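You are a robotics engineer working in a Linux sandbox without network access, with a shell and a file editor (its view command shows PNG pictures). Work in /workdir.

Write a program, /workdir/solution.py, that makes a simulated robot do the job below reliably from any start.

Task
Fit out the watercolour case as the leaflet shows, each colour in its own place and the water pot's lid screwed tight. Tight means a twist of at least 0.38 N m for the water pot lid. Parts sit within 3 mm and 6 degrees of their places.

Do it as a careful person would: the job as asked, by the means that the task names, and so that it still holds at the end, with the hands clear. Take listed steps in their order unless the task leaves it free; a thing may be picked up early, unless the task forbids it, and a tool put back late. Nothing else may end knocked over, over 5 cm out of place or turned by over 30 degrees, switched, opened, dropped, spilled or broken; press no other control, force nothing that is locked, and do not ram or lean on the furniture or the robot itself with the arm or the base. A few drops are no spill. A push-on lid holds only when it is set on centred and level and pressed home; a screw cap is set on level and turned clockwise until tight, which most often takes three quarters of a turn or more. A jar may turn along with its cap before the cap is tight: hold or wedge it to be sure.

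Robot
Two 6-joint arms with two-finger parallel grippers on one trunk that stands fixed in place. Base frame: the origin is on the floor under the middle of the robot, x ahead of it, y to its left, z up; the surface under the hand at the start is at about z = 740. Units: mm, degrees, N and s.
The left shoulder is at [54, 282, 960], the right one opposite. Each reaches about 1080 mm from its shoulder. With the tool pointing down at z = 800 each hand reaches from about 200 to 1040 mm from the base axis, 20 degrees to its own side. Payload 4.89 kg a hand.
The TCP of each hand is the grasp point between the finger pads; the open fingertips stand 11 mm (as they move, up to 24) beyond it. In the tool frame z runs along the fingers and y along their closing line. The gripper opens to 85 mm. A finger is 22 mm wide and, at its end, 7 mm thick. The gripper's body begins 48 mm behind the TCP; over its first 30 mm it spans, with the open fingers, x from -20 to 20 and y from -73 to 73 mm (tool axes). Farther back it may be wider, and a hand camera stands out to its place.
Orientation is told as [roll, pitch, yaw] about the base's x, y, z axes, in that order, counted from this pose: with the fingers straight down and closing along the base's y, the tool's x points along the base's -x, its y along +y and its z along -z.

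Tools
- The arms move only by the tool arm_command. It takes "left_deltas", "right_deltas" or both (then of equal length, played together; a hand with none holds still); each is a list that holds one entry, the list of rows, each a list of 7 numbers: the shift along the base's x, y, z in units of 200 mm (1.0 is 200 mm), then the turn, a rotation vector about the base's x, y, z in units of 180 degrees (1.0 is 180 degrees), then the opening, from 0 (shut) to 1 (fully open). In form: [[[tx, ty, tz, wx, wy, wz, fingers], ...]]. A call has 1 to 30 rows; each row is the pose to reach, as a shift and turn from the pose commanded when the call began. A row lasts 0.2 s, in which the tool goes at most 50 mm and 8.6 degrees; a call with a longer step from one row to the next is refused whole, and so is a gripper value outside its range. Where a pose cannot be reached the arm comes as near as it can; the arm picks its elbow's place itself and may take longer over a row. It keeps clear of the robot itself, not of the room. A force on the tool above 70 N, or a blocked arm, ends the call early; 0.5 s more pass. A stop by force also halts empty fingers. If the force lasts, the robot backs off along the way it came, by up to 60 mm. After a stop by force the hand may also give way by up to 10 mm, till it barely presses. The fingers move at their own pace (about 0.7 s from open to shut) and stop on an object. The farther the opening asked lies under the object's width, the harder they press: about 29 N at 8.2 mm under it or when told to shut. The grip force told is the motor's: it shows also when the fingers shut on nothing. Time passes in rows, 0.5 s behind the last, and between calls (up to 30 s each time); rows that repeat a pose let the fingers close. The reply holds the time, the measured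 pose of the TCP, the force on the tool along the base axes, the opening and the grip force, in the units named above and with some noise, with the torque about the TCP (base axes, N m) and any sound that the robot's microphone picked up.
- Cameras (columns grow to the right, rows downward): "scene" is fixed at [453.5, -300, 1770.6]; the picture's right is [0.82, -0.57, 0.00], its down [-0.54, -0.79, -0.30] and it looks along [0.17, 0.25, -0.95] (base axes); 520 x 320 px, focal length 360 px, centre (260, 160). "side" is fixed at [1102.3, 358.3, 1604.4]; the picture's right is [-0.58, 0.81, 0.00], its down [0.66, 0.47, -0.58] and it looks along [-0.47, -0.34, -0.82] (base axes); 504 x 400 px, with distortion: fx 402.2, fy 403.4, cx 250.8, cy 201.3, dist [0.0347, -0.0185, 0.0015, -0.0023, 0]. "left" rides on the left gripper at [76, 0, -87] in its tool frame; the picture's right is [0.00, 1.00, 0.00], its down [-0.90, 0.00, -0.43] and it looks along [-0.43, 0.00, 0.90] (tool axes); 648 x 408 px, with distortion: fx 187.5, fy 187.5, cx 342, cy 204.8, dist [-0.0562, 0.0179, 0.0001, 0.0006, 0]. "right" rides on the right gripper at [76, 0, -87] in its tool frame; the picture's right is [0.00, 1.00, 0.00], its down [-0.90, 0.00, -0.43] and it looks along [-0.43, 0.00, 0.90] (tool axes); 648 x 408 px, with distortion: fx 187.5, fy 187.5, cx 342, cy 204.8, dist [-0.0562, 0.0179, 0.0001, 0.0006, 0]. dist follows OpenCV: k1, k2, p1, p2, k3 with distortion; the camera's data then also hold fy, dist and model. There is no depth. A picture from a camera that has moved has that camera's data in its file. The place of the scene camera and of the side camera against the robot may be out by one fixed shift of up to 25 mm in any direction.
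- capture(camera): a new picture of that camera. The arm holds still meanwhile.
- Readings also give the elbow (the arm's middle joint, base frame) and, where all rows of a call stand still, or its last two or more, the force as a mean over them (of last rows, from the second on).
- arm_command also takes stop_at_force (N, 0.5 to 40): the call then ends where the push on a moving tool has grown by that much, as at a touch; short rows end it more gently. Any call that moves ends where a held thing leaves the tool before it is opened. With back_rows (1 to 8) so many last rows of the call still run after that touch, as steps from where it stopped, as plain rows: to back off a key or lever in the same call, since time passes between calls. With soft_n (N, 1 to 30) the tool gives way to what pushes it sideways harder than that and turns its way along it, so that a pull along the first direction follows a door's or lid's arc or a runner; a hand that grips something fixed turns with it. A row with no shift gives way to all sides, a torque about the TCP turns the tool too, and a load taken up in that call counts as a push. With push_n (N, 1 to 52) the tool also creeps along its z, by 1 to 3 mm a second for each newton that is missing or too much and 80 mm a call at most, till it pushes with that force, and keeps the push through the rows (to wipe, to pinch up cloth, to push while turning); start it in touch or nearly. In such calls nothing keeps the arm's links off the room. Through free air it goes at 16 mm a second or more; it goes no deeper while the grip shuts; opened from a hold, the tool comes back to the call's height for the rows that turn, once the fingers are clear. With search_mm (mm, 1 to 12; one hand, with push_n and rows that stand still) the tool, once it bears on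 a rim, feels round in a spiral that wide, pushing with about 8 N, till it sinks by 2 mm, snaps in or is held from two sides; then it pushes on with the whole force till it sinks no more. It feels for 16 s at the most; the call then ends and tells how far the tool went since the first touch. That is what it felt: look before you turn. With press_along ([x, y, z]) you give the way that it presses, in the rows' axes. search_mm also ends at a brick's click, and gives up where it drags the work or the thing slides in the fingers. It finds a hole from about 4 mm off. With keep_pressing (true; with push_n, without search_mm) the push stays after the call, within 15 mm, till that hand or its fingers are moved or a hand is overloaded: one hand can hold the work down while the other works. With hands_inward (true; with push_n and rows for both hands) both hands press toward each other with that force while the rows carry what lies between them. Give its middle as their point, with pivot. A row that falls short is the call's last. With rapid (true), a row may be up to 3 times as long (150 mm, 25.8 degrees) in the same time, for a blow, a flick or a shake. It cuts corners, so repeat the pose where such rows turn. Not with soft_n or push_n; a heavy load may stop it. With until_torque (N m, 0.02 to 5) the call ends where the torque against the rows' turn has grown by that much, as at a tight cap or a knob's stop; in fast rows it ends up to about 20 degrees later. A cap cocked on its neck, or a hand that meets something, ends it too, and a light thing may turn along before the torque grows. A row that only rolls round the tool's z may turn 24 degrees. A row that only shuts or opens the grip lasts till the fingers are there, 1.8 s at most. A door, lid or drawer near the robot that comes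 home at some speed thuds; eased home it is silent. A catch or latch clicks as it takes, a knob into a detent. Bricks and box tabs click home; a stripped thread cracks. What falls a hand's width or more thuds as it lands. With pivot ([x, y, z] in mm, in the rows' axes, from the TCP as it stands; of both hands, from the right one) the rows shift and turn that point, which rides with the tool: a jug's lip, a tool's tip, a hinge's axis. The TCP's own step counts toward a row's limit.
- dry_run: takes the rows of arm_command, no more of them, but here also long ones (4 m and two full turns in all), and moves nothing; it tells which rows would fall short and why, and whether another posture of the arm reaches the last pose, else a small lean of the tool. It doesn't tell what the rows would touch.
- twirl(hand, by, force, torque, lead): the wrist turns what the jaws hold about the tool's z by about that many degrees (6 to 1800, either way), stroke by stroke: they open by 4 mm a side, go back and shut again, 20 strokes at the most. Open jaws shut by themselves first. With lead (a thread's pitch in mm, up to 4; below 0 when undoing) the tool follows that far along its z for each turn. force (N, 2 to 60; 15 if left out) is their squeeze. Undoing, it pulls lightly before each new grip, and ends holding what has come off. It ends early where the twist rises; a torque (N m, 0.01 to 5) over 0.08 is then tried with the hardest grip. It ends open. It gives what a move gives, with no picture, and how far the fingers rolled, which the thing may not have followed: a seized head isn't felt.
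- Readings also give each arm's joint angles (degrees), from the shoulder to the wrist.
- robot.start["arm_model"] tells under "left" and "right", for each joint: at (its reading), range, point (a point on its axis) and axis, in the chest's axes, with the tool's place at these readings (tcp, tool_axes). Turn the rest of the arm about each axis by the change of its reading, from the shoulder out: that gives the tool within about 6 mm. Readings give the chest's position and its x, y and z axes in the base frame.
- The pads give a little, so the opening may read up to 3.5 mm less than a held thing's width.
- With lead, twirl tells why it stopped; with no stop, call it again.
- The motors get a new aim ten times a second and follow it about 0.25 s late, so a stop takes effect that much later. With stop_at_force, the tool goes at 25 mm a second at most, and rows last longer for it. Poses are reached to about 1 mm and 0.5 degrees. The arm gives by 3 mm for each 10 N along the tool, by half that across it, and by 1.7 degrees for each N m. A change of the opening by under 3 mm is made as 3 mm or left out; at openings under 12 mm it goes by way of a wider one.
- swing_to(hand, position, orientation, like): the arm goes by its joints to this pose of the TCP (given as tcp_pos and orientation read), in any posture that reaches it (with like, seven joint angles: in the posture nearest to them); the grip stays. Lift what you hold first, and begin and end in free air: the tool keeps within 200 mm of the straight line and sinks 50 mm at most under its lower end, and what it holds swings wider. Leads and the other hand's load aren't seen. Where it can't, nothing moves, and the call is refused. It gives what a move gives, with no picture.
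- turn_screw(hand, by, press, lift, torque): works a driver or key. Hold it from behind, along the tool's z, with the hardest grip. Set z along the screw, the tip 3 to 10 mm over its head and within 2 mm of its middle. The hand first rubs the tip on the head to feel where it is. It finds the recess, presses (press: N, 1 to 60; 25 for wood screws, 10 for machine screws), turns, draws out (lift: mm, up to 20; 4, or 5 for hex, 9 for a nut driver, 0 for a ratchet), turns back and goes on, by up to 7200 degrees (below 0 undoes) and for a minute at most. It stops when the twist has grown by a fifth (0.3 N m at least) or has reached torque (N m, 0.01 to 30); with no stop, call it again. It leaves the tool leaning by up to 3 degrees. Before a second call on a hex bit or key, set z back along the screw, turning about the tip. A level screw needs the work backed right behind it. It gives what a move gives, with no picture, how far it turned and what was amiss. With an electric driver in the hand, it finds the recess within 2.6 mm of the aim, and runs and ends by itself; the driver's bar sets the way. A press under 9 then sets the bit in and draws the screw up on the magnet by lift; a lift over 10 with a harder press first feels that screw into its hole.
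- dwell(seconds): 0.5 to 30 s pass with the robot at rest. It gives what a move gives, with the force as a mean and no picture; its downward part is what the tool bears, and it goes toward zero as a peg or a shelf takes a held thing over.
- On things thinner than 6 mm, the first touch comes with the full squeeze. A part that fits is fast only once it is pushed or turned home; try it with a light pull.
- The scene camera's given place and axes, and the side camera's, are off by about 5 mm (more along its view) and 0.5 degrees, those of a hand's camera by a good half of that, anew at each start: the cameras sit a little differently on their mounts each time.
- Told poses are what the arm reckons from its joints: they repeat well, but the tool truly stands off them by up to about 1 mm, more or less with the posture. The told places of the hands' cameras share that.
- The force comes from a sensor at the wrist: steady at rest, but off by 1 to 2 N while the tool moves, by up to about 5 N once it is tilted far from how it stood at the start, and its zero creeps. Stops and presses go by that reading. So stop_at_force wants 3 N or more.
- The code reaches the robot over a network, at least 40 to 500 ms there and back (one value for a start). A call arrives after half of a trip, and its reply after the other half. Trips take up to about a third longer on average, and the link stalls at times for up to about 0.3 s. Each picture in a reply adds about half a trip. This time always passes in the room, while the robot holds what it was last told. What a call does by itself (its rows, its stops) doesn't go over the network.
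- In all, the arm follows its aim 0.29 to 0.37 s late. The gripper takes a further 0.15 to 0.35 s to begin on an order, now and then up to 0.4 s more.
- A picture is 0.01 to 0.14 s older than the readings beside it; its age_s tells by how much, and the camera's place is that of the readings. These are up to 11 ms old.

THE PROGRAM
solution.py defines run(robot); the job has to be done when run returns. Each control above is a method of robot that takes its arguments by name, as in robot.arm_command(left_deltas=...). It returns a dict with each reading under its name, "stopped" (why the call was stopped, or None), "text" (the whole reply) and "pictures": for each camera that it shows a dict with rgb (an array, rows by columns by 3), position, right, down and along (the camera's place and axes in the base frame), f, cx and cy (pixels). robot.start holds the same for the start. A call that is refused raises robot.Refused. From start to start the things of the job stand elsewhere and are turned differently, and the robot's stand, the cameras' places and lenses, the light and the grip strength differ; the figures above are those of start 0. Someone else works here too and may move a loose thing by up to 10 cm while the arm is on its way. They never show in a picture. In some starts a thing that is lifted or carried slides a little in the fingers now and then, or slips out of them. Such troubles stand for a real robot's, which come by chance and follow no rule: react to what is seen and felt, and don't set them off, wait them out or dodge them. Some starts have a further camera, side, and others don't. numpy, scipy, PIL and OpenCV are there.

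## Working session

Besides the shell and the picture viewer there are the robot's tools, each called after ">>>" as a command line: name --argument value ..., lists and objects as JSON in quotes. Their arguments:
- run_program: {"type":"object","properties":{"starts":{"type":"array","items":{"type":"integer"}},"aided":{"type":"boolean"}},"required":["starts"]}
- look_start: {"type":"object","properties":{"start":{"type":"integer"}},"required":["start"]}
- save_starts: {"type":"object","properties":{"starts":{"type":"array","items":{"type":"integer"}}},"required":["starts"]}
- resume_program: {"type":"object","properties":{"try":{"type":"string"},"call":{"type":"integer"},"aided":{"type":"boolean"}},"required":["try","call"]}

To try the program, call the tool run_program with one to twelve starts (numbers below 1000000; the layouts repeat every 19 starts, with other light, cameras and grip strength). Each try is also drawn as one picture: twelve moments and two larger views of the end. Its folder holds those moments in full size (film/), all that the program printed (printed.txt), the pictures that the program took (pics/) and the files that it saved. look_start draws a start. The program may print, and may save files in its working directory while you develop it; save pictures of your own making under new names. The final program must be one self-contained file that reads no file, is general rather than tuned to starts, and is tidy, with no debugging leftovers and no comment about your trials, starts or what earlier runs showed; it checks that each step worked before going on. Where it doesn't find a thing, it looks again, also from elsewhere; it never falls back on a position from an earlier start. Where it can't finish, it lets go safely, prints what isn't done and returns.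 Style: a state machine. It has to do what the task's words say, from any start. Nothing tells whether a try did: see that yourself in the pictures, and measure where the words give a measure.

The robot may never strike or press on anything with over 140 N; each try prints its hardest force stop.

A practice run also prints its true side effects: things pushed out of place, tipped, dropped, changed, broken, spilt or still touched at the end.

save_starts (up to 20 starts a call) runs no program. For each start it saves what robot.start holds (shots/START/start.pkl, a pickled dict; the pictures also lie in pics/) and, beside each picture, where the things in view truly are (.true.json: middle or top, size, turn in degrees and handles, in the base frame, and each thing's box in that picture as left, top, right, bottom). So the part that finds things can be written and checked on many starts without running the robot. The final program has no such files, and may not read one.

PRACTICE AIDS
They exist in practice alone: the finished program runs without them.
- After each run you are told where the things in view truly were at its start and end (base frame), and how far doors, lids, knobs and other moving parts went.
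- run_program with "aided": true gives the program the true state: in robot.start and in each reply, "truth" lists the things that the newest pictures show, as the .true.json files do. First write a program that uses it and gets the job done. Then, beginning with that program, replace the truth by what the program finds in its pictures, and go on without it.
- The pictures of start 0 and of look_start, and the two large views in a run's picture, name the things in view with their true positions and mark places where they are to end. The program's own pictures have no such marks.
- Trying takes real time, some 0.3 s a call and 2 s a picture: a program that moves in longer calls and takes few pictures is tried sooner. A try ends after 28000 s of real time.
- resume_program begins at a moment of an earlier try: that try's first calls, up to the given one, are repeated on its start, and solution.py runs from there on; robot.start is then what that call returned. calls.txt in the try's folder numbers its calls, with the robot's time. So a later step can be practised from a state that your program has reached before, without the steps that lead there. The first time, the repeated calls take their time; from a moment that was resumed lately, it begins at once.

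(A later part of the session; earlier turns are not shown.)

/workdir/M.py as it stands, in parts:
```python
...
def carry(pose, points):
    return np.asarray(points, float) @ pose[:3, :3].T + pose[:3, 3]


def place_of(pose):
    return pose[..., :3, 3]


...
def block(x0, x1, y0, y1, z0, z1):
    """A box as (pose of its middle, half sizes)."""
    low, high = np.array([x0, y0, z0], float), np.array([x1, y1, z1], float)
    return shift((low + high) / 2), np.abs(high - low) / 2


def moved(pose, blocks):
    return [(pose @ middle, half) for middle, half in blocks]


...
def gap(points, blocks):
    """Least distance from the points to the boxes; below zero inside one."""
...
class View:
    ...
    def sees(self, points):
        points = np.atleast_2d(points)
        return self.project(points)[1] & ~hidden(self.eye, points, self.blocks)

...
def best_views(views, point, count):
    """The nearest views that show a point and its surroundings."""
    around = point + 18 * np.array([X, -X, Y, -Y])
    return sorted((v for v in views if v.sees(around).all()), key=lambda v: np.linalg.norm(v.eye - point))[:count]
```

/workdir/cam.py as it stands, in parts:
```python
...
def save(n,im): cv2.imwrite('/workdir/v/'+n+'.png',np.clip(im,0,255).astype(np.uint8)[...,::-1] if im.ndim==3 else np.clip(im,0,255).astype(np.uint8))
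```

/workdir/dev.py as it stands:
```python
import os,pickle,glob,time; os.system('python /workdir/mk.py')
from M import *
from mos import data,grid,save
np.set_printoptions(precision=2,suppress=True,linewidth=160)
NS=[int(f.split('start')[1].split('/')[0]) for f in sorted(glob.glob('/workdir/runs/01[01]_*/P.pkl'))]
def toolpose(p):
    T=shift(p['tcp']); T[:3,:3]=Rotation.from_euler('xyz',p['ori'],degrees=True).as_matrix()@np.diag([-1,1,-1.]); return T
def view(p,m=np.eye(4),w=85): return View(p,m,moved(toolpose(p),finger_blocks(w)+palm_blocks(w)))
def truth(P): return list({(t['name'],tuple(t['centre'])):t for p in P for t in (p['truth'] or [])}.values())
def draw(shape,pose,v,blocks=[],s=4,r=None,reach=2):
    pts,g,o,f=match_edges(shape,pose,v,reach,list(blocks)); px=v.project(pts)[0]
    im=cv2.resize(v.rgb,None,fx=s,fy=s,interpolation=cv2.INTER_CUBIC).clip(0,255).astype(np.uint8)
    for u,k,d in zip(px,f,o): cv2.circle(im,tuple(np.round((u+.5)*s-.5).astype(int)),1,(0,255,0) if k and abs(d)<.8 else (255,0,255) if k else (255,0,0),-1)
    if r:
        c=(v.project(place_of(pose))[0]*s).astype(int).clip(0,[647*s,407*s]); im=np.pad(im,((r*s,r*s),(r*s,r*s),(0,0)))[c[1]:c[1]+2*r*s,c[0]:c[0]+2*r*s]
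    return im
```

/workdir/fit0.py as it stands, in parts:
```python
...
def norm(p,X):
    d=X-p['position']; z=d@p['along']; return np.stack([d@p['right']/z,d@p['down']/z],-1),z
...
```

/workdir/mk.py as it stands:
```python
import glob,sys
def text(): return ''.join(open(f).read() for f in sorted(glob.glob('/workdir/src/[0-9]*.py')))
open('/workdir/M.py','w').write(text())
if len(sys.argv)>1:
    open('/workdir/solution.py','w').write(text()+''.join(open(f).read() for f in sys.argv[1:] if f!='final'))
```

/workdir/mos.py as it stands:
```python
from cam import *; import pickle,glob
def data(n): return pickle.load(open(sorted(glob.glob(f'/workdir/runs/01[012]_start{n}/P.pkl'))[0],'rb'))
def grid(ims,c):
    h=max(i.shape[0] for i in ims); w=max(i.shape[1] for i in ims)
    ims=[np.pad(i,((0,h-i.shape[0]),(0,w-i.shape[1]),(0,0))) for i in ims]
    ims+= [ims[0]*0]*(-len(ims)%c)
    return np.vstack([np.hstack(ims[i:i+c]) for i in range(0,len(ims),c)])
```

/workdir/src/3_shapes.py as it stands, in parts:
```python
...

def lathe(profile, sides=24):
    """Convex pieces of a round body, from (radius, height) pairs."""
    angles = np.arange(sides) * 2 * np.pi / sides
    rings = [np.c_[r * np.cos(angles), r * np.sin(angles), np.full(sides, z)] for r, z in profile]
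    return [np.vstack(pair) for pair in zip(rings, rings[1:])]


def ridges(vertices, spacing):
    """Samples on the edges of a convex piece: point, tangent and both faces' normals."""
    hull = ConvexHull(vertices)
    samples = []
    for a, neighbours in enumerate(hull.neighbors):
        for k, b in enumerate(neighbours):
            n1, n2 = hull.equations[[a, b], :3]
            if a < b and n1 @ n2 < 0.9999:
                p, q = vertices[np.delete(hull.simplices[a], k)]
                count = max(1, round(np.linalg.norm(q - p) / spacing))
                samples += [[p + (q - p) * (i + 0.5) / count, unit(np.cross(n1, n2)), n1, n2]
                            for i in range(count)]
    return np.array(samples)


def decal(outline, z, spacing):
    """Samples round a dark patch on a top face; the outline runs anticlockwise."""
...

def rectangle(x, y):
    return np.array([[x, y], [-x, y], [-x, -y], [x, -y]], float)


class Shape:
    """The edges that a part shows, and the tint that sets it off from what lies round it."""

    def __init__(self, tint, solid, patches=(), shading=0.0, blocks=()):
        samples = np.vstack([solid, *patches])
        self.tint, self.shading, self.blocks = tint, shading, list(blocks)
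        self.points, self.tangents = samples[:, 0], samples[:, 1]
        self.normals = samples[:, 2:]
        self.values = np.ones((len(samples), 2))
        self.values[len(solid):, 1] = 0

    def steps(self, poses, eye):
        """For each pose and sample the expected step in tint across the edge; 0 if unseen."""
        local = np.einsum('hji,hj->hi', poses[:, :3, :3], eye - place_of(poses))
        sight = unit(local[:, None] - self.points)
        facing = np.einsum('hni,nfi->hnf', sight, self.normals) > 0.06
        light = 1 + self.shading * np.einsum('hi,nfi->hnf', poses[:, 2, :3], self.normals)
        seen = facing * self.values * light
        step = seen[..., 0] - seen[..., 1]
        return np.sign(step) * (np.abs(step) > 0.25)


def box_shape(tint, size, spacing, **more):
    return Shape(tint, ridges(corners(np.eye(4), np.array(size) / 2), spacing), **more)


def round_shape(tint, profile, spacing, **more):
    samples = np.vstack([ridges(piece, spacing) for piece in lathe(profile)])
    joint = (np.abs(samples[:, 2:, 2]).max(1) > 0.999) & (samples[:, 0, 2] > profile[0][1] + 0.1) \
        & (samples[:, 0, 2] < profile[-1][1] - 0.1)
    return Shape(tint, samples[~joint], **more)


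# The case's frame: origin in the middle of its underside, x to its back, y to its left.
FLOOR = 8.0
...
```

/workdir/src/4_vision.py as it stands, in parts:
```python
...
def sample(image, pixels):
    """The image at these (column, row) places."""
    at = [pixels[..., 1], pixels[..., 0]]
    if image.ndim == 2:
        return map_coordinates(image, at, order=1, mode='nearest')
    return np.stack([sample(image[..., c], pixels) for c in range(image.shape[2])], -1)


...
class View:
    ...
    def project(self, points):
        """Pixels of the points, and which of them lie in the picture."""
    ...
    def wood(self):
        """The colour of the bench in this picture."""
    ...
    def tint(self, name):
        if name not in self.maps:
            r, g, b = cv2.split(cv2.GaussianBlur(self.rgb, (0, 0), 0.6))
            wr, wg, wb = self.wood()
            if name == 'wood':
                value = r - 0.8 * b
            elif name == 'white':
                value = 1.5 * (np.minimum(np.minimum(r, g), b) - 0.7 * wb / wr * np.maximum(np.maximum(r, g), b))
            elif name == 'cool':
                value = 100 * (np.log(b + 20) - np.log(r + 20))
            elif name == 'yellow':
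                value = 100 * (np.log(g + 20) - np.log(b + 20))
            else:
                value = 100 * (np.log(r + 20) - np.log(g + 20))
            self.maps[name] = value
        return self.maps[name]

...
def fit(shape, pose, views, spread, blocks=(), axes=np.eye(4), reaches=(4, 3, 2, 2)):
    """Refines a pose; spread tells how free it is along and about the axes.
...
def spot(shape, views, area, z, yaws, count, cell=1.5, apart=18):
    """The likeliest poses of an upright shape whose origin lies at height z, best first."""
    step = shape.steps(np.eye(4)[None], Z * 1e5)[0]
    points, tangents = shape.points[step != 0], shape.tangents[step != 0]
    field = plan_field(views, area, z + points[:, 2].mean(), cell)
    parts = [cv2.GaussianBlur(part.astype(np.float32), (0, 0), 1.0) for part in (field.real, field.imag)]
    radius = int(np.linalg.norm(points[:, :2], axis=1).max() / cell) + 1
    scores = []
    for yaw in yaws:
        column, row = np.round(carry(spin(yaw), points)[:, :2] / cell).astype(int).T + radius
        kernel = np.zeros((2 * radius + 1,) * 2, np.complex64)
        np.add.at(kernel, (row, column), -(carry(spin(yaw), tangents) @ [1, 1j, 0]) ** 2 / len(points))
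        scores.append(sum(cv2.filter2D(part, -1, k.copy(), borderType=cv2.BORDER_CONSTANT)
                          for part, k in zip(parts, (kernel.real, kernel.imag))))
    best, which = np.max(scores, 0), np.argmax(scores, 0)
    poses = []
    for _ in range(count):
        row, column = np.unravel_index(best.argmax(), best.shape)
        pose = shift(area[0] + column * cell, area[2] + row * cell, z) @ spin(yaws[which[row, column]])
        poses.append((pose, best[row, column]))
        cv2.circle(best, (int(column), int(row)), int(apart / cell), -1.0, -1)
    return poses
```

View /workdir/v/a.png

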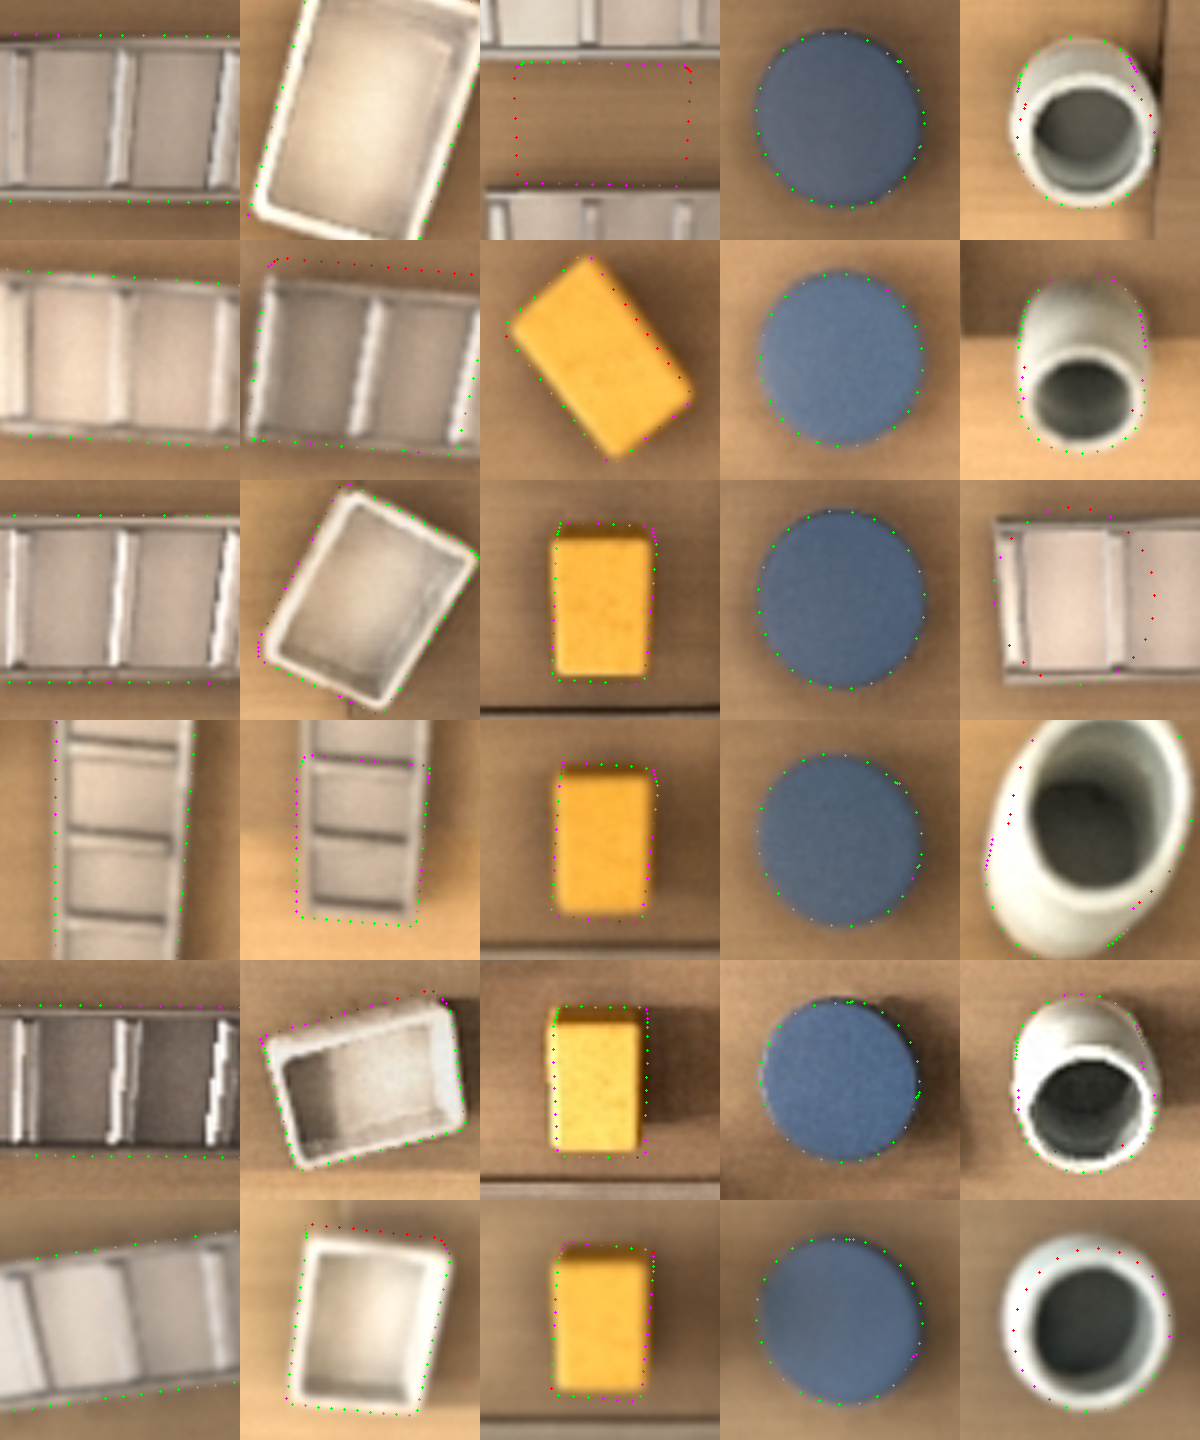

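```bash
cd /workdir && python - <<'E'
import re
s=open('src/4_vision.py').read()
old=s[s.index("            elif name == 'cool':"):s.index("            self.maps[name] = value")]
s=s.replace(old,"""            elif name == 'red':
                value = wg / wr * r - g
            else:
                value = (b - wb / wr * r) * (1.5 if name == 'cool' else -1.5)
""")
s=s.replace("""    points, tangents = shape.points[step != 0], shape.tangents[step != 0]
    field =""","""    upper = (step != 0) & (shape.points[:, 2] > shape.points[step != 0, 2].max() - 11)
    points, tangents = shape.points[upper], shape.tangents[upper]
    field =""")
open('src/4_vision.py','w').write(s)
s=open('src/3_shapes.py').read()
old=s[s.index("def lathe"):s.index("def ridges")]
s=s.replace(old,'''def circle(radius, sides=24):
    angles = np.arange(sides) * 2 * np.pi / sides
    return radius * np.c_[np.cos(angles), np.sin(angles)]


def rectangle(x, y):
    return np.array([[x, y], [-x, y], [-x, -y], [x, -y]], float)


def stack(*layers):
    """The corners of a convex body, from (outline, height) pairs."""
    return np.vstack([np.c_[outline, np.full(len(outline), z)] for outline, z in layers])


''')
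old=s[s.rindex("def rectangle"):s.index("class Shape")]
s=s[:s.rindex("def rectangle")]+s[s.index("class Shape"):]
old=s[s.index("def round_shape"):s.index("# The case's frame")]
s=s.replace(old,'')
open('src/3_shapes.py','w').write(s)
E
cat > s2.py <<'E'
from dev import *
cal=pickle.load(open('cal.pkl','rb'))
SH=dict(
 lid=(Shape('cool',ridges(stack((circle(20.3),-6.5),(circle(20.3),6.5)),4)),(40,40,13),[0]),
 sponge=(box_shape('yellow',(40,26,20),4),(40,26,20),np.arange(0,180,10)),
 rail=(box_shape('cool',(161,37,8),5),(161,37,8),np.arange(0,180,4)),
 pot=(Shape('cool',ridges(stack((circle(19.3),-21),(circle(19.3),6),(circle(16.8),21)),4),[decal(circle(13.8),21,4)]),(38,38,42),[0]),
 dish=(box_shape('cool',(52,40,15),4),(52,40,15),np.arange(0,180,10)))
def colour(pose,size,W):
    pts=carry(pose,stack((rectangle(size[0]/5,size[1]/5),size[2]/2),(np.zeros((1,2)),size[2]/2)))
    c=np.median([np.median(sample(v.rgb,v.project(pts)[0]),0)/v.wood() for v in W],0); return np.log(c[2]/c[0]+1e-3),c.mean()
ims=[]
for n in NS:
    P=data(n)['P']; case,m=cal[n,'right']; T=truth(P); c=place_of(case)
    V=[view(p,m) for p in P if p['hand']=='right' and p['tag'] in('survey','cal')]
    out='%d'%n; known=moved(case,[block(-92,92,-153,153,0,20)])
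    for name,(shape,size,yaws) in SH.items():
        t0=time.time(); h=size[2]
        S=spot(shape,V,(c[0]-225,c[0]+135,c[1]-560,c[1]-150),c[2]-3+h/2,yaws,12,cell=2)
        R=[]
        for i,(p,s) in enumerate(S):
            W=best_views(V,place_of(p),4)
            if len(W)<2 or gap(place_of(p)[None],known)<8: continue
            hue,br=colour(p,size,W)
            if not dict(lid=hue>.85,sponge=hue<-.2).get(name,hue>.2): continue
            q,sh=fit(shape,p,W,[4,4,4,.02,.02,6],reaches=(6,4,3,2,2)); R.append((sh,i,s,q,W,hue,br))
        R.sort(key=lambda r:-r[0]); U=[]
        for r in R:
            if all(gap(place_of(r[3])[None],[(u[3],np.array(size)/2)])>8 for u in U): U.append(r)
        k=2 if name=='rail' else 1
        known+=[(u[3],np.array(size)/2) for u in U[:k]]
        out+=' | '+name+' '+' '.join('%.2f#%d z%.0f h%.1f b%.1f'%(u[0],u[1],u[3][2,3]-h/2-c[2],u[5],u[6]) for u in U[:k])+' (%.2f)'%(U[k][0] if len(U)>k else 0)
        if U and U[0][0]<.5: ims+=[draw(shape,U[0][3],w,r=30,s=4) for w in U[0][4][:2]]
    print(out)
save('a',grid(ims[:30],6))
E
python s2.py
```

```text
1 | lid 0.65#0 z-2 h0.9 b0.8 (0.00) | sponge  (0.00) | rail 0.68#1 z-2 h0.5 b1.8 0.49#0 z-2 h0.4 b1.5 (0.00) | pot 0.73#0 z-10 h0.5 b0.6 (0.30) | dish 0.57#0 z-1 h0.3 b1.7 (0.00)
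14 | lid  (0.00) | sponge 0.54#0 z0 h-0.5 b1.3 (0.00) | rail 0.74#0 z-3 h0.3 b1.6 0.50#1 z-1 h0.4 b1.6 (0.00) | pot 0.59#0 z-0 h0.5 b0.6 (0.29) | dish 0.47#0 z0 h0.3 b1.7 (0.00)
17 | lid 0.70#0 z-1 h0.9 b0.8 (0.00) | sponge 0.57#0 z-0 h-0.6 b1.2 (0.00) | rail 0.72#0 z-3 h0.4 b1.8 0.53#1 z-1 h0.4 b1.6 (0.00) | pot 0.74#8 z-1 h0.5 b0.5 (0.30) | dish 0.55#0 z-1 h0.4 b1.7 (0.00)
3 | lid 0.71#0 z-1 h0.9 b0.9 (0.00) | sponge 0.53#0 z1 h-0.7 b1.3 (0.00) | rail 0.66#1 z-1 h0.3 b1.4 0.51#0 z-1 h0.4 b1.5 (0.00) | pot 0.69#0 z-1 h0.4 b0.6 (0.19) | dish 0.37#0 z-1 h0.4 b1.9 (0.00)
19 | lid 0.60#0 z-1 h1.1 b0.9 (0.00) | sponge 0.59#0 z-3 h-0.4 b1.4 (0.00) | rail 0.55#4 z-6 h0.3 b1.2 0.42#0 z-1 h0.5 b1.5 (0.00) | pot 0.69#0 z-1 h0.4 b0.4 (0.23) | dish 0.57#0 z-1 h0.4 b1.7 (0.00)
21 | lid 0.62#0 z-1 h0.9 b0.8 (0.00) | sponge 0.49#0 z-2 h-0.6 b1.3 (0.00) | rail 0.67#0 z-1 h0.3 b1.6 0.45#1 z-1 h0.3 b1.5 (0.00) | pot 0.64#0 z-0 h0.4 b0.6 (0.22) | dish 0.58#0 z-1 h0.3 b1.6 (0.00)
23 | lid 0.67#0 z-1 h0.9 b0.9 (0.00) | sponge 0.63#0 z-3 h-0.4 b1.3 (0.00) | rail 0.78#0 z-3 h0.3 b1.7 0.48#1 z-1 h0.3 b1.5 (0.00) | pot 0.43#0 z-9 h0.4 b0.6 (0.26) | dish 0.61#0 z-1 h0.4 b1.6 (0.00)
24 | lid 0.66#0 z-1 h0.9 b0.9 (0.00) | sponge 0.51#0 z0 h-0.3 b1.2 (0.00) | rail 0.85#0 z-2 h0.4 b1.6 0.50#1 z-2 h0.4 b1.4 (0.00) | pot 0.63#0 z-1 h0.5 b0.6 (0.26) | dish 0.67#0 z-0 h0.4 b1.6 (0.00)
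25 | lid 0.50#1 z-5 h1.0 b0.9 (0.00) | sponge 0.70#0 z-0 h-0.7 b1.2 (0.00) | rail 0.78#0 z-3 h0.4 b1.9 0.55#1 z-2 h0.4 b1.5 (0.00) | pot 0.75#0 z-1 h0.4 b0.6 (0.34) | dish 0.62#0 z-1 h0.4 b1.8 (0.00)
26 | lid  (0.00) | sponge 0.57#0 z-1 h-0.7 b1.2 (0.00) | rail 0.82#0 z-2 h0.2 b1.7 0.53#1 z-2 h0.4 b1.6 (0.00) | pot 0.75#0 z-1 h0.4 b0.5 (0.33) | dish 0.55#0 z-1 h0.3 b1.6 (0.00)
27 | lid  (0.00) | sponge 0.22#2 z-3 h-0.8 b0.6 (0.00) | rail 0.82#0 z-1 h0.4 b1.3 0.52#1 z-1 h0.4 b1.3 (0.00) | pot 0.66#0 z0 h0.5 b0.6 (0.21) | dish 0.57#0 z-0 h0.5 b1.5 (0.00)
28 | lid 0.58#0 z-0 h0.9 b0.9 (0.00) | sponge 0.56#0 z1 h-0.3 b1.2 (0.00) | rail 0.63#0 z-2 h0.4 b1.6 0.47#1 z-1 h0.3 b1.4 (0.00) | pot 0.59#0 z-0 h0.4 b0.6 (0.26) | dish 0.60#0 z-0 h0.4 b1.6 (0.00)
29 | lid 0.74#0 z-0 h0.9 b0.9 (0.00) | sponge 0.50#0 z-0 h-0.9 b1.0 (0.15) | rail 0.68#0 z-2 h0.3 b1.4 0.54#1 z-2 h0.3 b1.3 (0.00) | pot 0.65#0 z-0 h0.5 b0.5 (0.22) | dish 0.61#0 z-1 h0.3 b1.4 (0.00)
32 | lid 0.66#0 z-0 h1.0 b0.8 (0.00) | sponge  (0.00) | rail 0.65#0 z-1 h0.4 b1.7 0.57#2 z-3 h0.2 b1.3 (0.00) | pot 0.66#0 z-1 h0.4 b0.6 (0.21) | dish 0.54#0 z-1 h0.3 b1.5 (0.00)
33 | lid 0.80#0 z-0 h0.9 b0.9 (0.00) | sponge 0.63#0 z-0 h-0.5 b1.4 (0.00) | rail 0.82#0 z-3 h0.4 b2.0 0.54#1 z-2 h0.4 b1.7 (0.00) | pot 0.68#0 z-0 h0.5 b0.7 (0.25) | dish 0.53#0 z-1 h0.3 b1.7 (0.00)
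36 | lid 0.70#0 z-1 h1.0 b0.8 (0.00) | sponge 0.47#0 z-3 h-0.7 b1.3 (0.12) | rail 0.84#1 z-3 h0.3 b1.3 0.52#0 z-2 h0.4 b1.4 (0.00) | pot 0.24#2 z-4 h0.3 b1.2 (0.23) | dish 0.58#0 z-1 h0.3 b1.4 (0.00)
```

View /workdir/v/a.png

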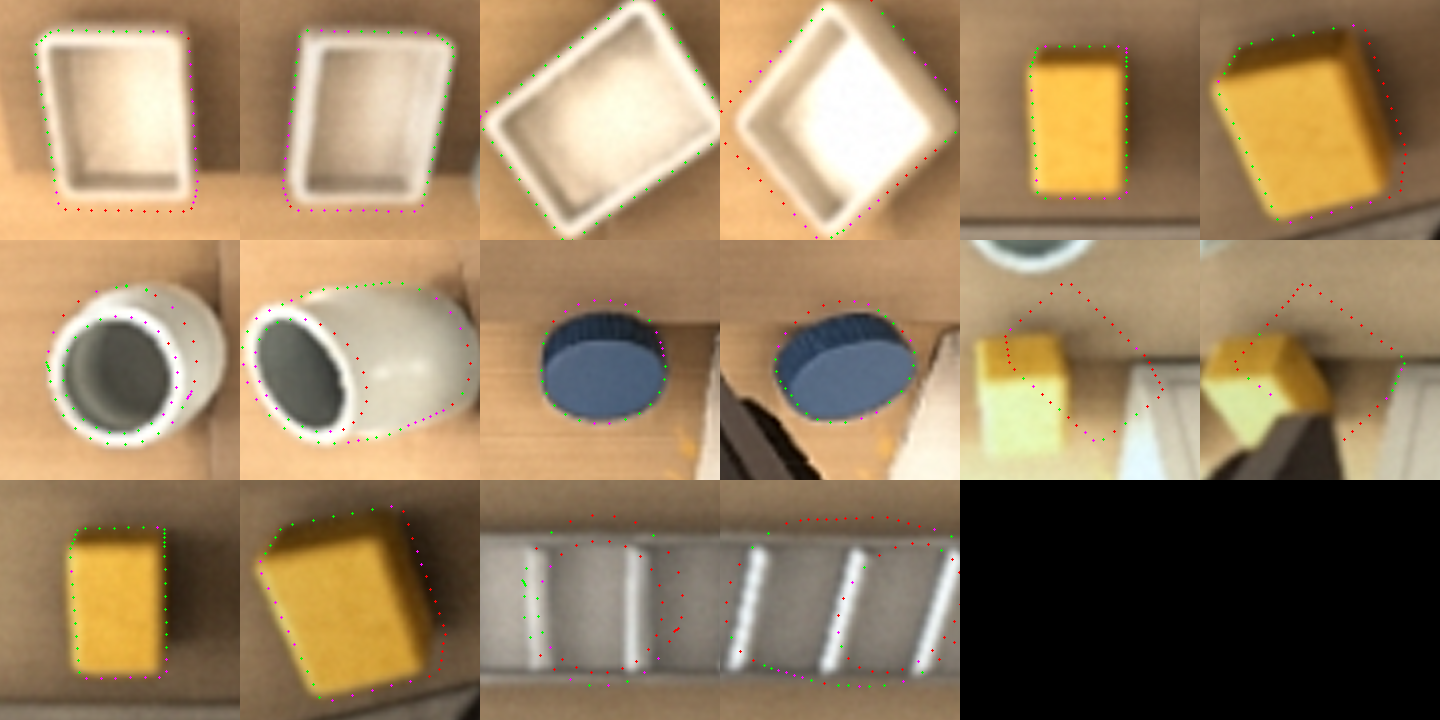

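```bash
cd /workdir && cat > s3.py <<'E'
from dev import *
import sys
cal=pickle.load(open('cal.pkl','rb')); h=sys.argv[1]; s=1 if h=='left' else -1
ims=[]
for n in NS:
    P=data(n)['P']; case,m=cal[n,h]; c=place_of(case)
    V=[view(p,m) for p in P if p['hand']==h and p['tag'] in('survey',)]
    y,x=np.meshgrid(np.arange(560,90,-1.5)[::s]*s,np.arange(200,-220,-1.5)); pts=np.stack([x+c[0],y+c[1],x*0+755],-1)
    tot=0;W=1e-30
    for v in V:
        px,ins=v.project(pts); ins&=px[...,1]<224; d=pts-v.eye; w=ins*(200/np.linalg.norm(d,axis=-1))**40
        tot=tot+w[...,None]*cv2.remap(v.rgb,px.astype(np.float32),None,cv2.INTER_LINEAR); W=W+w
    im=(tot/W[...,None]).clip(0,255).astype(np.uint8); cv2.putText(im,'%d/%d'%(n,n%19),(5,20),0,.6,(255,255,0),2); ims.append(im)
save('a',grid(ims,4))
E
python s3.py right
```

```text
(no output)
```

View /workdir/v/a.png

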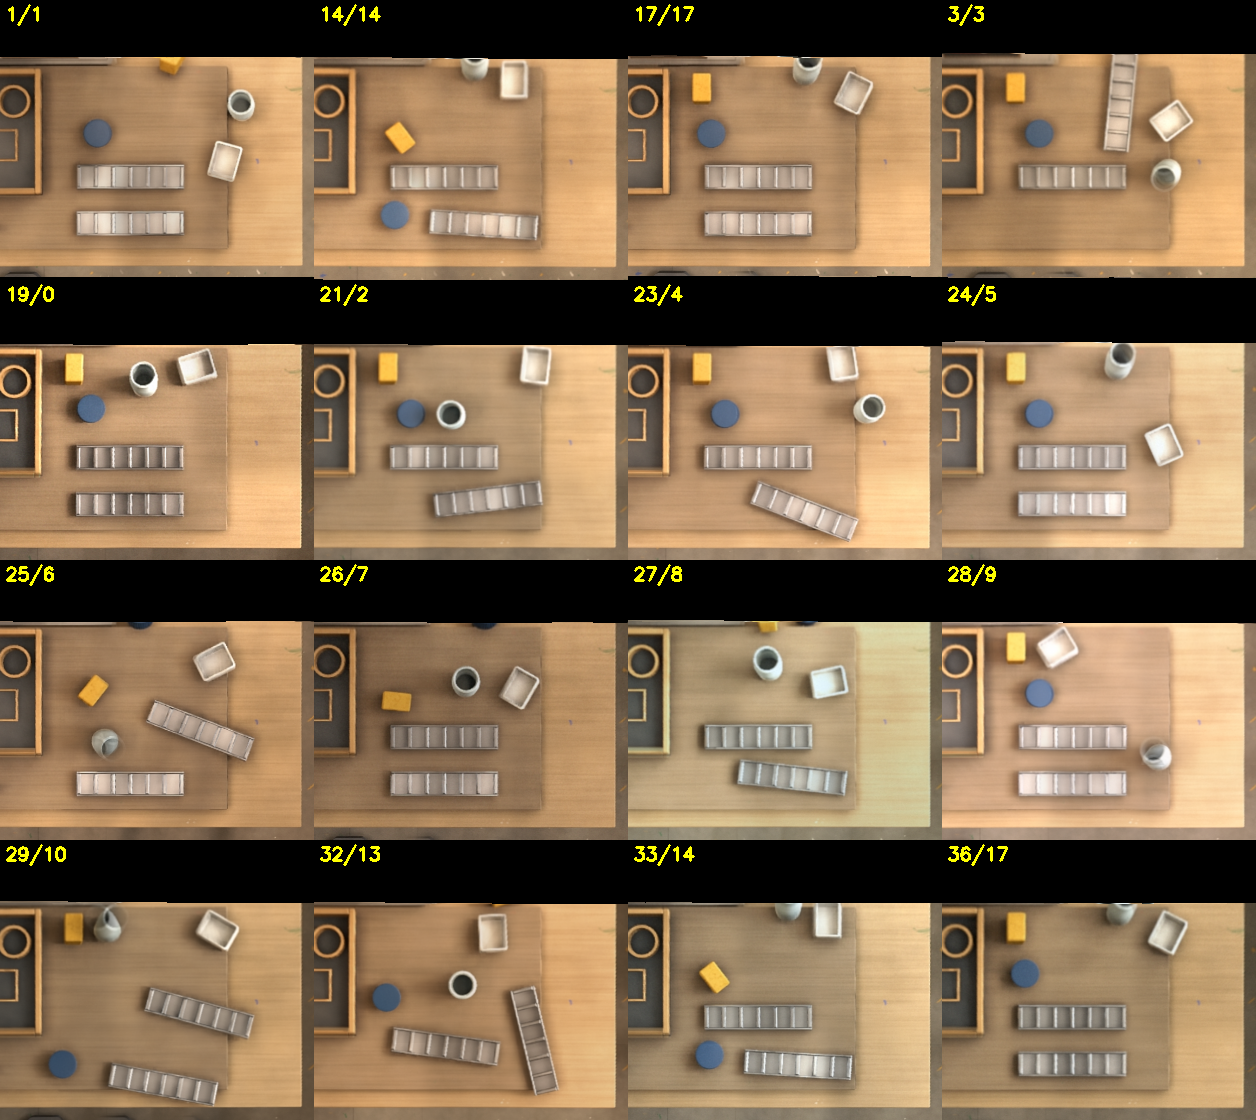

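```bash
cd /workdir && python s3.py left; cat > s4.py <<'E'
from dev import *
cal=pickle.load(open('cal.pkl','rb'))
names='white yellow orange red pink purple blue teal green beige brown black'.split()
rows=[];D=[]
for n in NS:
    P=data(n)['P']; case,m=cal[n,'left']; c=place_of(case); T={t['name'].split()[0]:t for t in truth(P) if 'paint' in t['name']}
    V=[view(p,m) for p in P if p['hand']=='left' and p['tag'] in('survey','cal')]
    pts=c+np.array([[x,y,0] for x in range(-160,80,12) for y in range(180,410,12)])
    ws=[]
    for v in V[5:]:
        k=v.sees(pts); ws.append(np.median(sample(v.rgb,v.project(pts[k])[0]),0))
    ws=np.array(ws); w=np.median(ws,0)
    print(n,w,'r',ws[:,0].round(),'b/r',ws[:,2]/ws[:,0],'wood()',V[7].wood())
    row=[]
    for k in names:
        t=T[k]; im=np.zeros((48,96,3),np.uint8)
        if t['tilt']<60:
            top=np.array(t['centre'])+[0,0,7]; W=best_views(V,top,4)
            cs=np.array([np.median(sample(v.rgb,v.project(top+np.array([[a,b,0] for a in(-3,0,3) for b in(-3,0,3)]))[0]),0) for v in W])
            D.append((n,k,cs,w))
            for i,cc in enumerate(cs): im[:,i*24:i*24+24]=cc
        row.append(np.pad(im,((1,1),(3,3),(0,0))))
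    row.append(np.full((50,50,3),w,np.uint8)); rows.append(np.hstack(row))
save('b',np.vstack(rows)); pickle.dump(D,open('col.pkl','wb'))
E
python s4.py
```

```text
1 [182.54 132.8   91.11] r [199. 180. 185. 160. 174. 201.] b/r [0.5 0.5 0.5 0.5 0.5 0.5] wood() [182. 140. 100.]
14 [163.75 125.77  89.1 ] r [166. 162. 157. 158. 171. 184.] b/r [0.54 0.55 0.55 0.55 0.55 0.54] wood() [150. 121.  92.]
17 [184.08 143.95 102.81] r [187. 180. 193. 181. 176. 190.] b/r [0.56 0.56 0.56 0.56 0.56 0.55] wood() [183. 149. 114.]
3 [178.09 136.96  94.33] r [187. 185. 177. 163. 180. 175.] b/r [0.53 0.53 0.53 0.53 0.53 0.52] wood() [170. 135.  98.]
19 [175.72 133.45  95.37] r [174. 171. 186. 177. 184. 169.] b/r [0.54 0.54 0.55 0.55 0.54 0.54] wood() [147. 118.  92.]
21 [175.89 145.83 106.23] r [172. 191. 179. 163. 173. 179.] b/r [0.6  0.61 0.62 0.62 0.61 0.6 ] wood() [171. 147. 113.]
23 [185.7  140.69  97.96] r [181. 191. 178. 188. 188. 184.] b/r [0.53 0.53 0.54 0.54 0.53 0.53] wood() [167. 135. 102.]
24 [210.23 164.43 122.67] r [223. 214. 201. 190. 218. 206.] b/r [0.59 0.59 0.59 0.59 0.59 0.58] wood() [192. 159. 127.]
25 [179.9  139.   100.16] r [191. 197. 179. 174. 168. 181.] b/r [0.56 0.56 0.56 0.56 0.55 0.55] wood() [166. 133. 101.]
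26 [158.3  123.34  87.12] r [155. 146. 161. 145. 164. 161.] b/r [0.55 0.55 0.56 0.56 0.56 0.55] wood() [156. 127.  98.]
27 [179.52 139.51  97.31] r [181. 181. 172. 170. 178. 188.] b/r [0.54 0.55 0.55 0.55 0.54 0.54] wood() [160. 133.  97.]
28 [175.28 140.7  109.72] r [197. 176. 185. 169. 171. 174.] b/r [0.63 0.63 0.64 0.63 0.64 0.63] wood() [180. 149. 122.]
29 [152.53 117.95  83.45] r [163. 162. 148. 152. 153. 149.] b/r [0.55 0.54 0.55 0.55 0.54 0.54] wood() [125. 103.  79.]
32 [164.53 139.39 104.64] r [169. 170. 152. 158. 161. 168.] b/r [0.63 0.64 0.64 0.64 0.64 0.63] wood() [151. 128.  97.]
33 [174.32 135.71  97.08] r [183. 174. 175. 158. 177. 173.] b/r [0.55 0.55 0.56 0.56 0.56 0.55] wood() [169. 138. 104.]
36 [134.79 106.06  78.44] r [141. 141. 123. 137. 126. 133.] b/r [0.58 0.58 0.58 0.59 0.58 0.58] wood() [119.  95.  72.]
```

View /workdir/v/a.png

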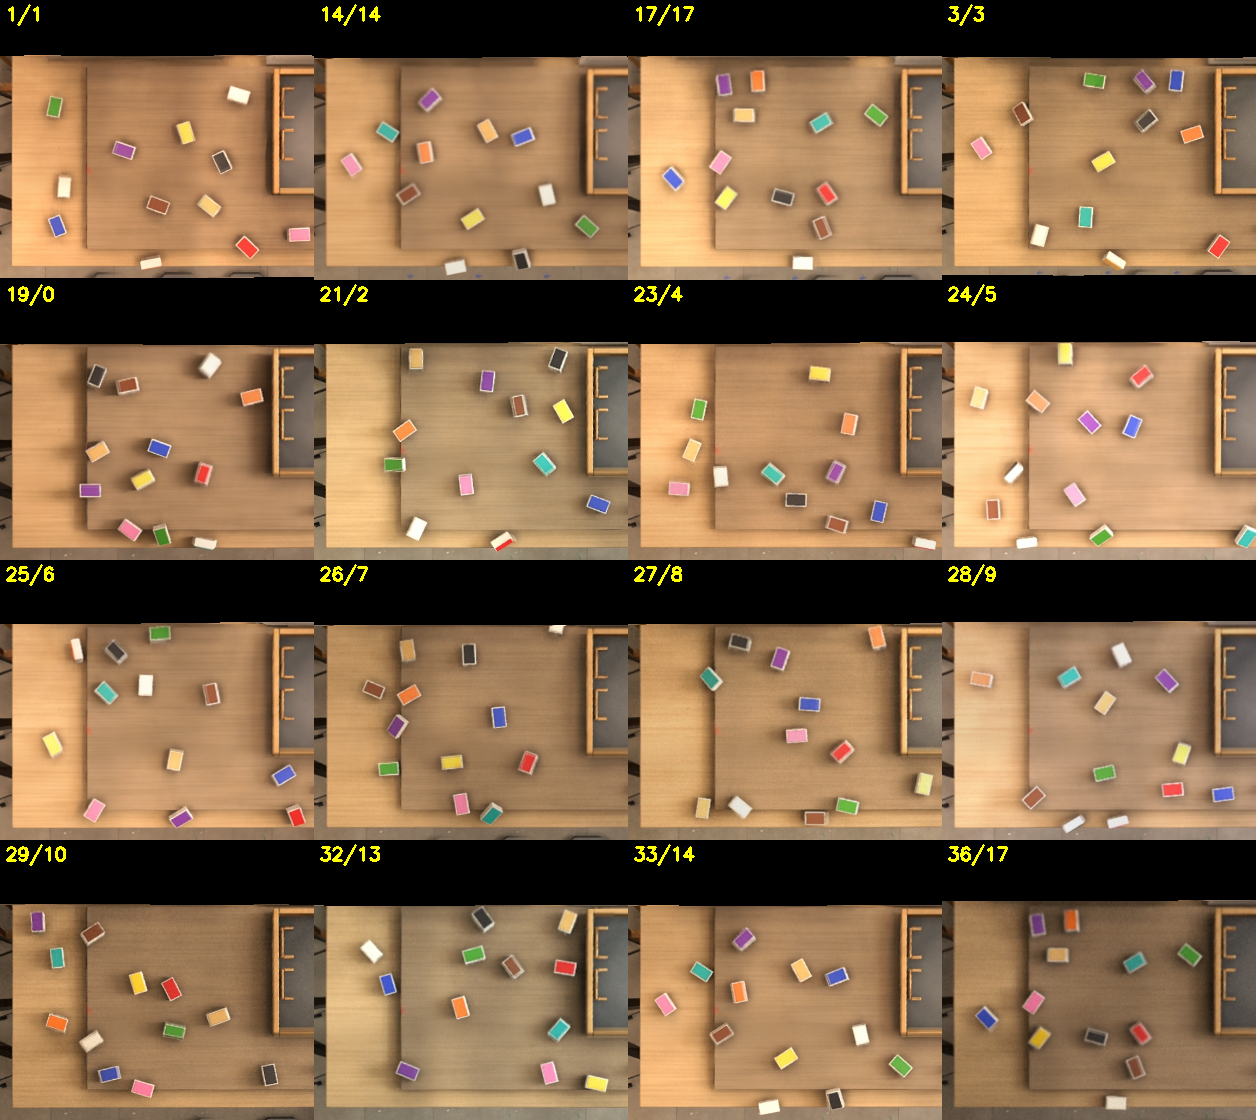

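View /workdir/v/b.png

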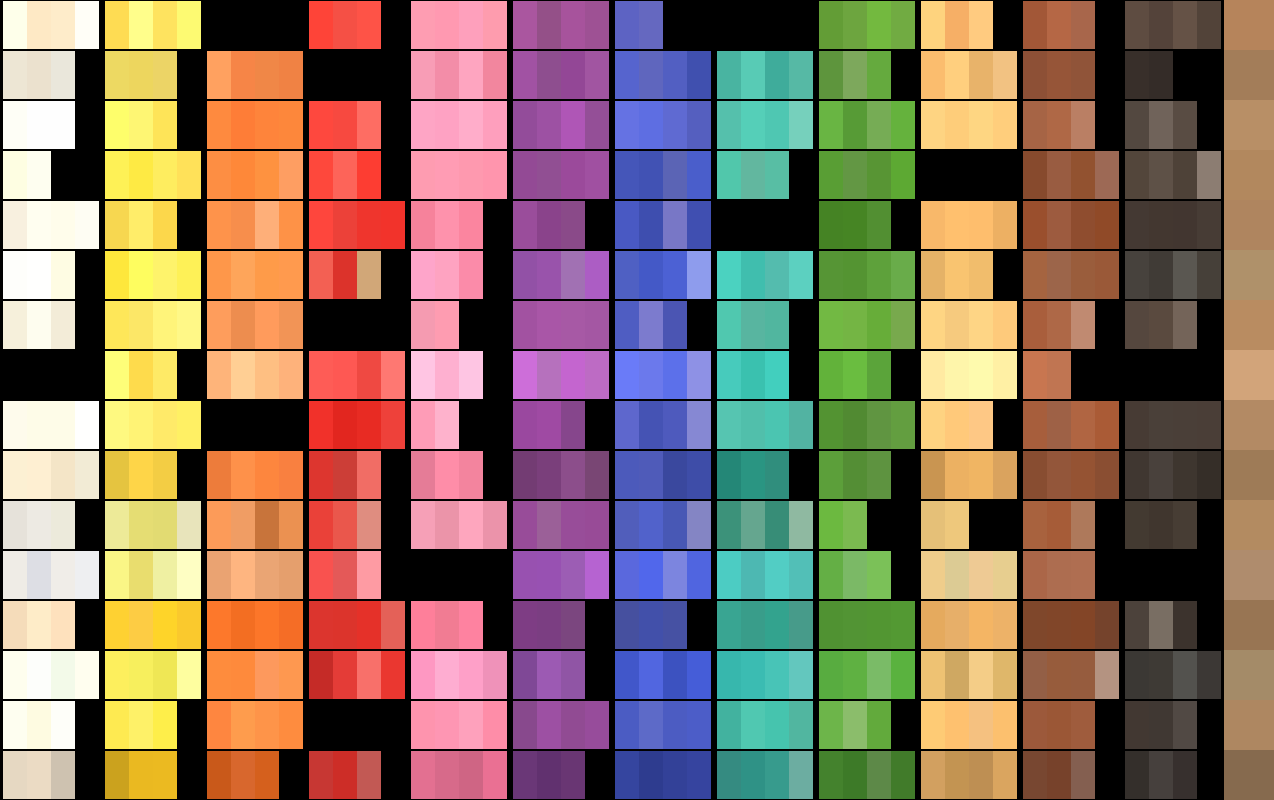

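```bash
cd /workdir && cat > s5.py <<'E'
from dev import *
from scipy.optimize import minimize
cal=pickle.load(open('cal.pkl','rb'))
names='white yellow orange red pink purple blue teal green beige brown black'.split()
D=pickle.load(open('col.pkl','rb'))
top={}
for n in NS:
    P=[p for p in data(n)['P'] if p['hand']=='left' and p['tag'] in('survey','cal')]
    top[n]=np.max([cv2.blur(p['rgb'],(3,3)).reshape(-1,3).max(0) for p in P],0); print(n,top[n],end=' ')
print()
L,G=[a.reshape(-1,1) for a in np.meshgrid(np.exp(np.linspace(-.5,.4,19)),np.linspace(0,1.5,16)**2)]
WH=np.array([1,1.3,1.75])
def cost(ref,cs,w,t,g=2.2):
    pred=np.minimum(w*((ref*L)**g+G*WH**g)**(1/g),t)
    e=((pred[None]-cs[:,None])**2).sum(-1)/w.mean()**2/.06**2+(np.log(L[:,0])/.15)**2+G[:,0]*4
    return e.min(1)
REF={}
for k in names:
    S=[(cs,w,top[n]) for n,kk,cs,w in D if kk==k]
    r0=np.median([np.median(cs,0)/w for cs,w,t in S],0)
    f=lambda r:sum(np.log1p(cost(np.abs(r),*s)/4).mean() for s in S)
    r=np.abs(minimize(f,r0,method='Nelder-Mead',options=dict(xatol=.005,fatol=.01)).x); REF[k]=r; print(k,r0,r,'%.2f'%(f(r)/len(S)))
pickle.dump(REF,open('ref.pkl','wb'))
for n in NS:
    S=[d for d in D if d[0]==n]; C=np.array([[np.log1p(cost(REF[k],cs,w,top[n])/4).mean() for k in names] for _,_,cs,w in S]); tr=[names.index(d[1]) for d in S]
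    i,j=linear_sum_assignment(C); own=C[range(len(S)),tr]; C2=C.copy(); C2[range(len(S)),tr]=99; mg=C2.min(1)-own; a=mg.argmin()
    print(n,(j==tr).all(),'own max %.2f'%own.max(),'min margin %.2f'%mg[a],names[tr[a]],names[C2[a].argmin()])
E
python s5.py
```

```text
1 [255 255 255] 14 [255 255 255] 17 [255 255 255] 3 [255 255 255] 19 [255 255 255] 21 [255 255 255] 23 [255 255 255] 24 [255 255 255] 25 [255 255 255] 26 [255 255 255] 27 [255 251 246] 28 [255 255 255] 29 [255 255 255] 32 [255 255 255] 33 [255 255 255] 36 [255 255 255] 
white [1.44 1.84 2.39] [1.53 1.85 2.32] 0.28
yellow [1.43 1.72 0.91] [1.57 1.68 0.57] 0.46
orange [1.45 1.06 0.72] [1.57 0.96 0.46] 0.33
red [1.4  0.52 0.64] [1.38 0.41 0.47] 0.29
pink [1.43 1.12 1.86] [1.58 1.06 1.78] 0.19
purple [0.85 0.56 1.59] [0.87 0.57 1.61] 0.13
blue [0.45 0.68 1.98] [0.42 0.65 2.  ] 0.16
teal [0.45 1.39 1.73] [0.37 1.36 1.7 ] 0.23
green [0.56 1.24 0.63] [0.53 1.19 0.57] 0.20
numpy/_core/fromnumeric.py:3860: RuntimeWarning: Mean of empty slice.
  return _methods._mean(a, axis=axis, dtype=dtype,
numpy/_core/_methods.py:144: RuntimeWarning: invalid value encountered in scalar divide
  ret = ret.dtype.type(ret / rcount)
Traceback (most recent call last):
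  File "/workdir/s5.py", line 22, in <module>
    r=np.abs(minimize(f,r0,method='Nelder-Mead',options=dict(xatol=.005,fatol=.01)).x); REF[k]=r; print(k,r0,r,'%.2f'%(f(r)/len(S)))
             ~~~~~~~~^^^^^^^^^^^^^^^^^^^^^^^^^^^^^^^^^^^^^^^^^^^^^^^^^^^^^^^^^^^^^^
  File "/workdir/s5.py", line 21, in <lambda>
    f=lambda r:sum(np.log1p(cost(np.abs(r),*s)/4).mean() for s in S)
               ~~~^^^^^^^^^^^^^^^^^^^^^^^^^^^^^^^^^^^^^^^^^^^^^^^^^^
  File "/workdir/s5.py", line 21, in <genexpr>
    f=lambda r:sum(np.log1p(cost(np.abs(r),*s)/4).mean() for s in S)
                            ~~~~^^^^^^^^^^^^^^
  File "/workdir/s5.py", line 15, in cost
    e=((pred[None]-cs[:,None])**2).sum(-1)/w.mean()**2/.06**2+(np.log(L[:,0])/.15)**2+G[:,0]*4
        ~~~~~~~~~~^~~~~~~~~~~
ValueError: operands could not be broadcast together with shapes (1,304,3) (0,1) 
```

```bash
cd /workdir && sed -i 's/D.append((n,k,cs,w))/len(W) and D.append((n,k,cs,w,np.array([np.percentile(v.rgb.reshape(-1,3),99.9,axis=0) for v in W])))/' s4.py && python s4.py >/dev/null && python - <<'E'
s=open('/workdir/s5.py').read()
s=s[:s.index('top={}')]+s[s.index('L,G='):]
s=s.replace("pred=np.minimum(w*((ref*L)**g+G*WH**g)**(1/g),t)","pred=np.minimum(w*((ref*L)**g+G*WH**g)**(1/g),t[:,None])").replace("pred[None]","pred")
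s=s.replace("(cs,w,top[n]) for n,kk,cs,w in D","(cs,w,t) for n,kk,cs,w,t in D").replace("cost(REF[k],cs,w,top[n])","cost(REF[k],cs,w,t)").replace("for _,_,cs,w in S","for _,_,cs,w,t in S")
open('/workdir/s5.py','w').write(s)
E
python s5.py
```

```text
white [1.44 1.84 2.39] [1.56 1.86 2.29] 0.18
yellow [1.43 1.72 0.91] [1.75 1.69 0.56] 0.36
orange [1.45 1.06 0.72] [1.76 1.   0.54] 0.26
red [1.4  0.52 0.64] [1.38 0.41 0.48] 0.27
pink [1.43 1.12 1.86] [1.61 1.05 1.76] 0.14
purple [0.85 0.56 1.59] [0.87 0.57 1.61] 0.13
blue [0.45 0.68 1.98] [0.41 0.63 1.94] 0.16
teal [0.45 1.39 1.73] [0.37 1.36 1.7 ] 0.23
green [0.56 1.24 0.63] [0.53 1.19 0.57] 0.20
beige [1.4  1.45 1.24] [1.49 1.43 1.16] 0.19
brown [0.91 0.67 0.63] [0.92 0.68 0.6 ] 0.14
black [0.41 0.45 0.56] [0.4  0.43 0.53] 0.11
1 True own max 0.34 min margin 0.52 beige orange
14 True own max 0.36 min margin 0.59 beige orange
17 True own max 0.30 min margin 0.59 beige orange
3 True own max 0.27 min margin 0.93 white beige
19 True own max 0.46 min margin 0.69 beige orange
21 True own max 0.76 min margin 0.70 beige orange
23 True own max 0.39 min margin 0.49 beige orange
24 True own max 0.48 min margin 0.30 orange beige
25 True own max 0.39 min margin 0.54 beige orange
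26 True own max 0.52 min margin 0.85 beige yellow
27 True own max 0.80 min margin -0.10 yellow beige
28 True own max 0.70 min margin -0.02 orange beige
29 True own max 0.41 min margin 0.60 white beige
32 True own max 0.31 min margin 0.80 beige orange
33 True own max 0.23 min margin 0.60 beige orange
36 True own max 0.67 min margin 0.67 beige yellow
```

```bash
cd /workdir && cat > s6.py <<'E'
from dev import *
cal=pickle.load(open('cal.pkl','rb')); ims=[]
for n in NS:
    P=data(n)['P']; case,m=cal[n,'left']; T={t['name']:t for t in truth(P)}
    for name in dict.fromkeys(p['tag'][6:] for p in P if p['tag'].startswith('close')):
        t=T[name]
        if t['tilt']<5: continue
        row=[]
        for p in P:
            if p['tag']=='close '+name:
                v=view(p,m); u=v.project(np.array(t['centre'],float))[0]
                row.append(cv2.resize(cv2.getRectSubPix(v.rgb,(56,56),tuple(u)),None,fx=2.5,fy=2.5,interpolation=cv2.INTER_CUBIC).clip(0,255).astype(np.uint8))
        im=np.hstack(row); cv2.putText(im,'%d %s %d'%(n,name.split()[0],t['tilt']),(3,14),0,.5,(255,255,0),1); ims.append(np.pad(im,((2,2),(4,4),(0,0))))
save('a',grid(ims,3))
E
python s6.py
```

```text
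(no output)
```

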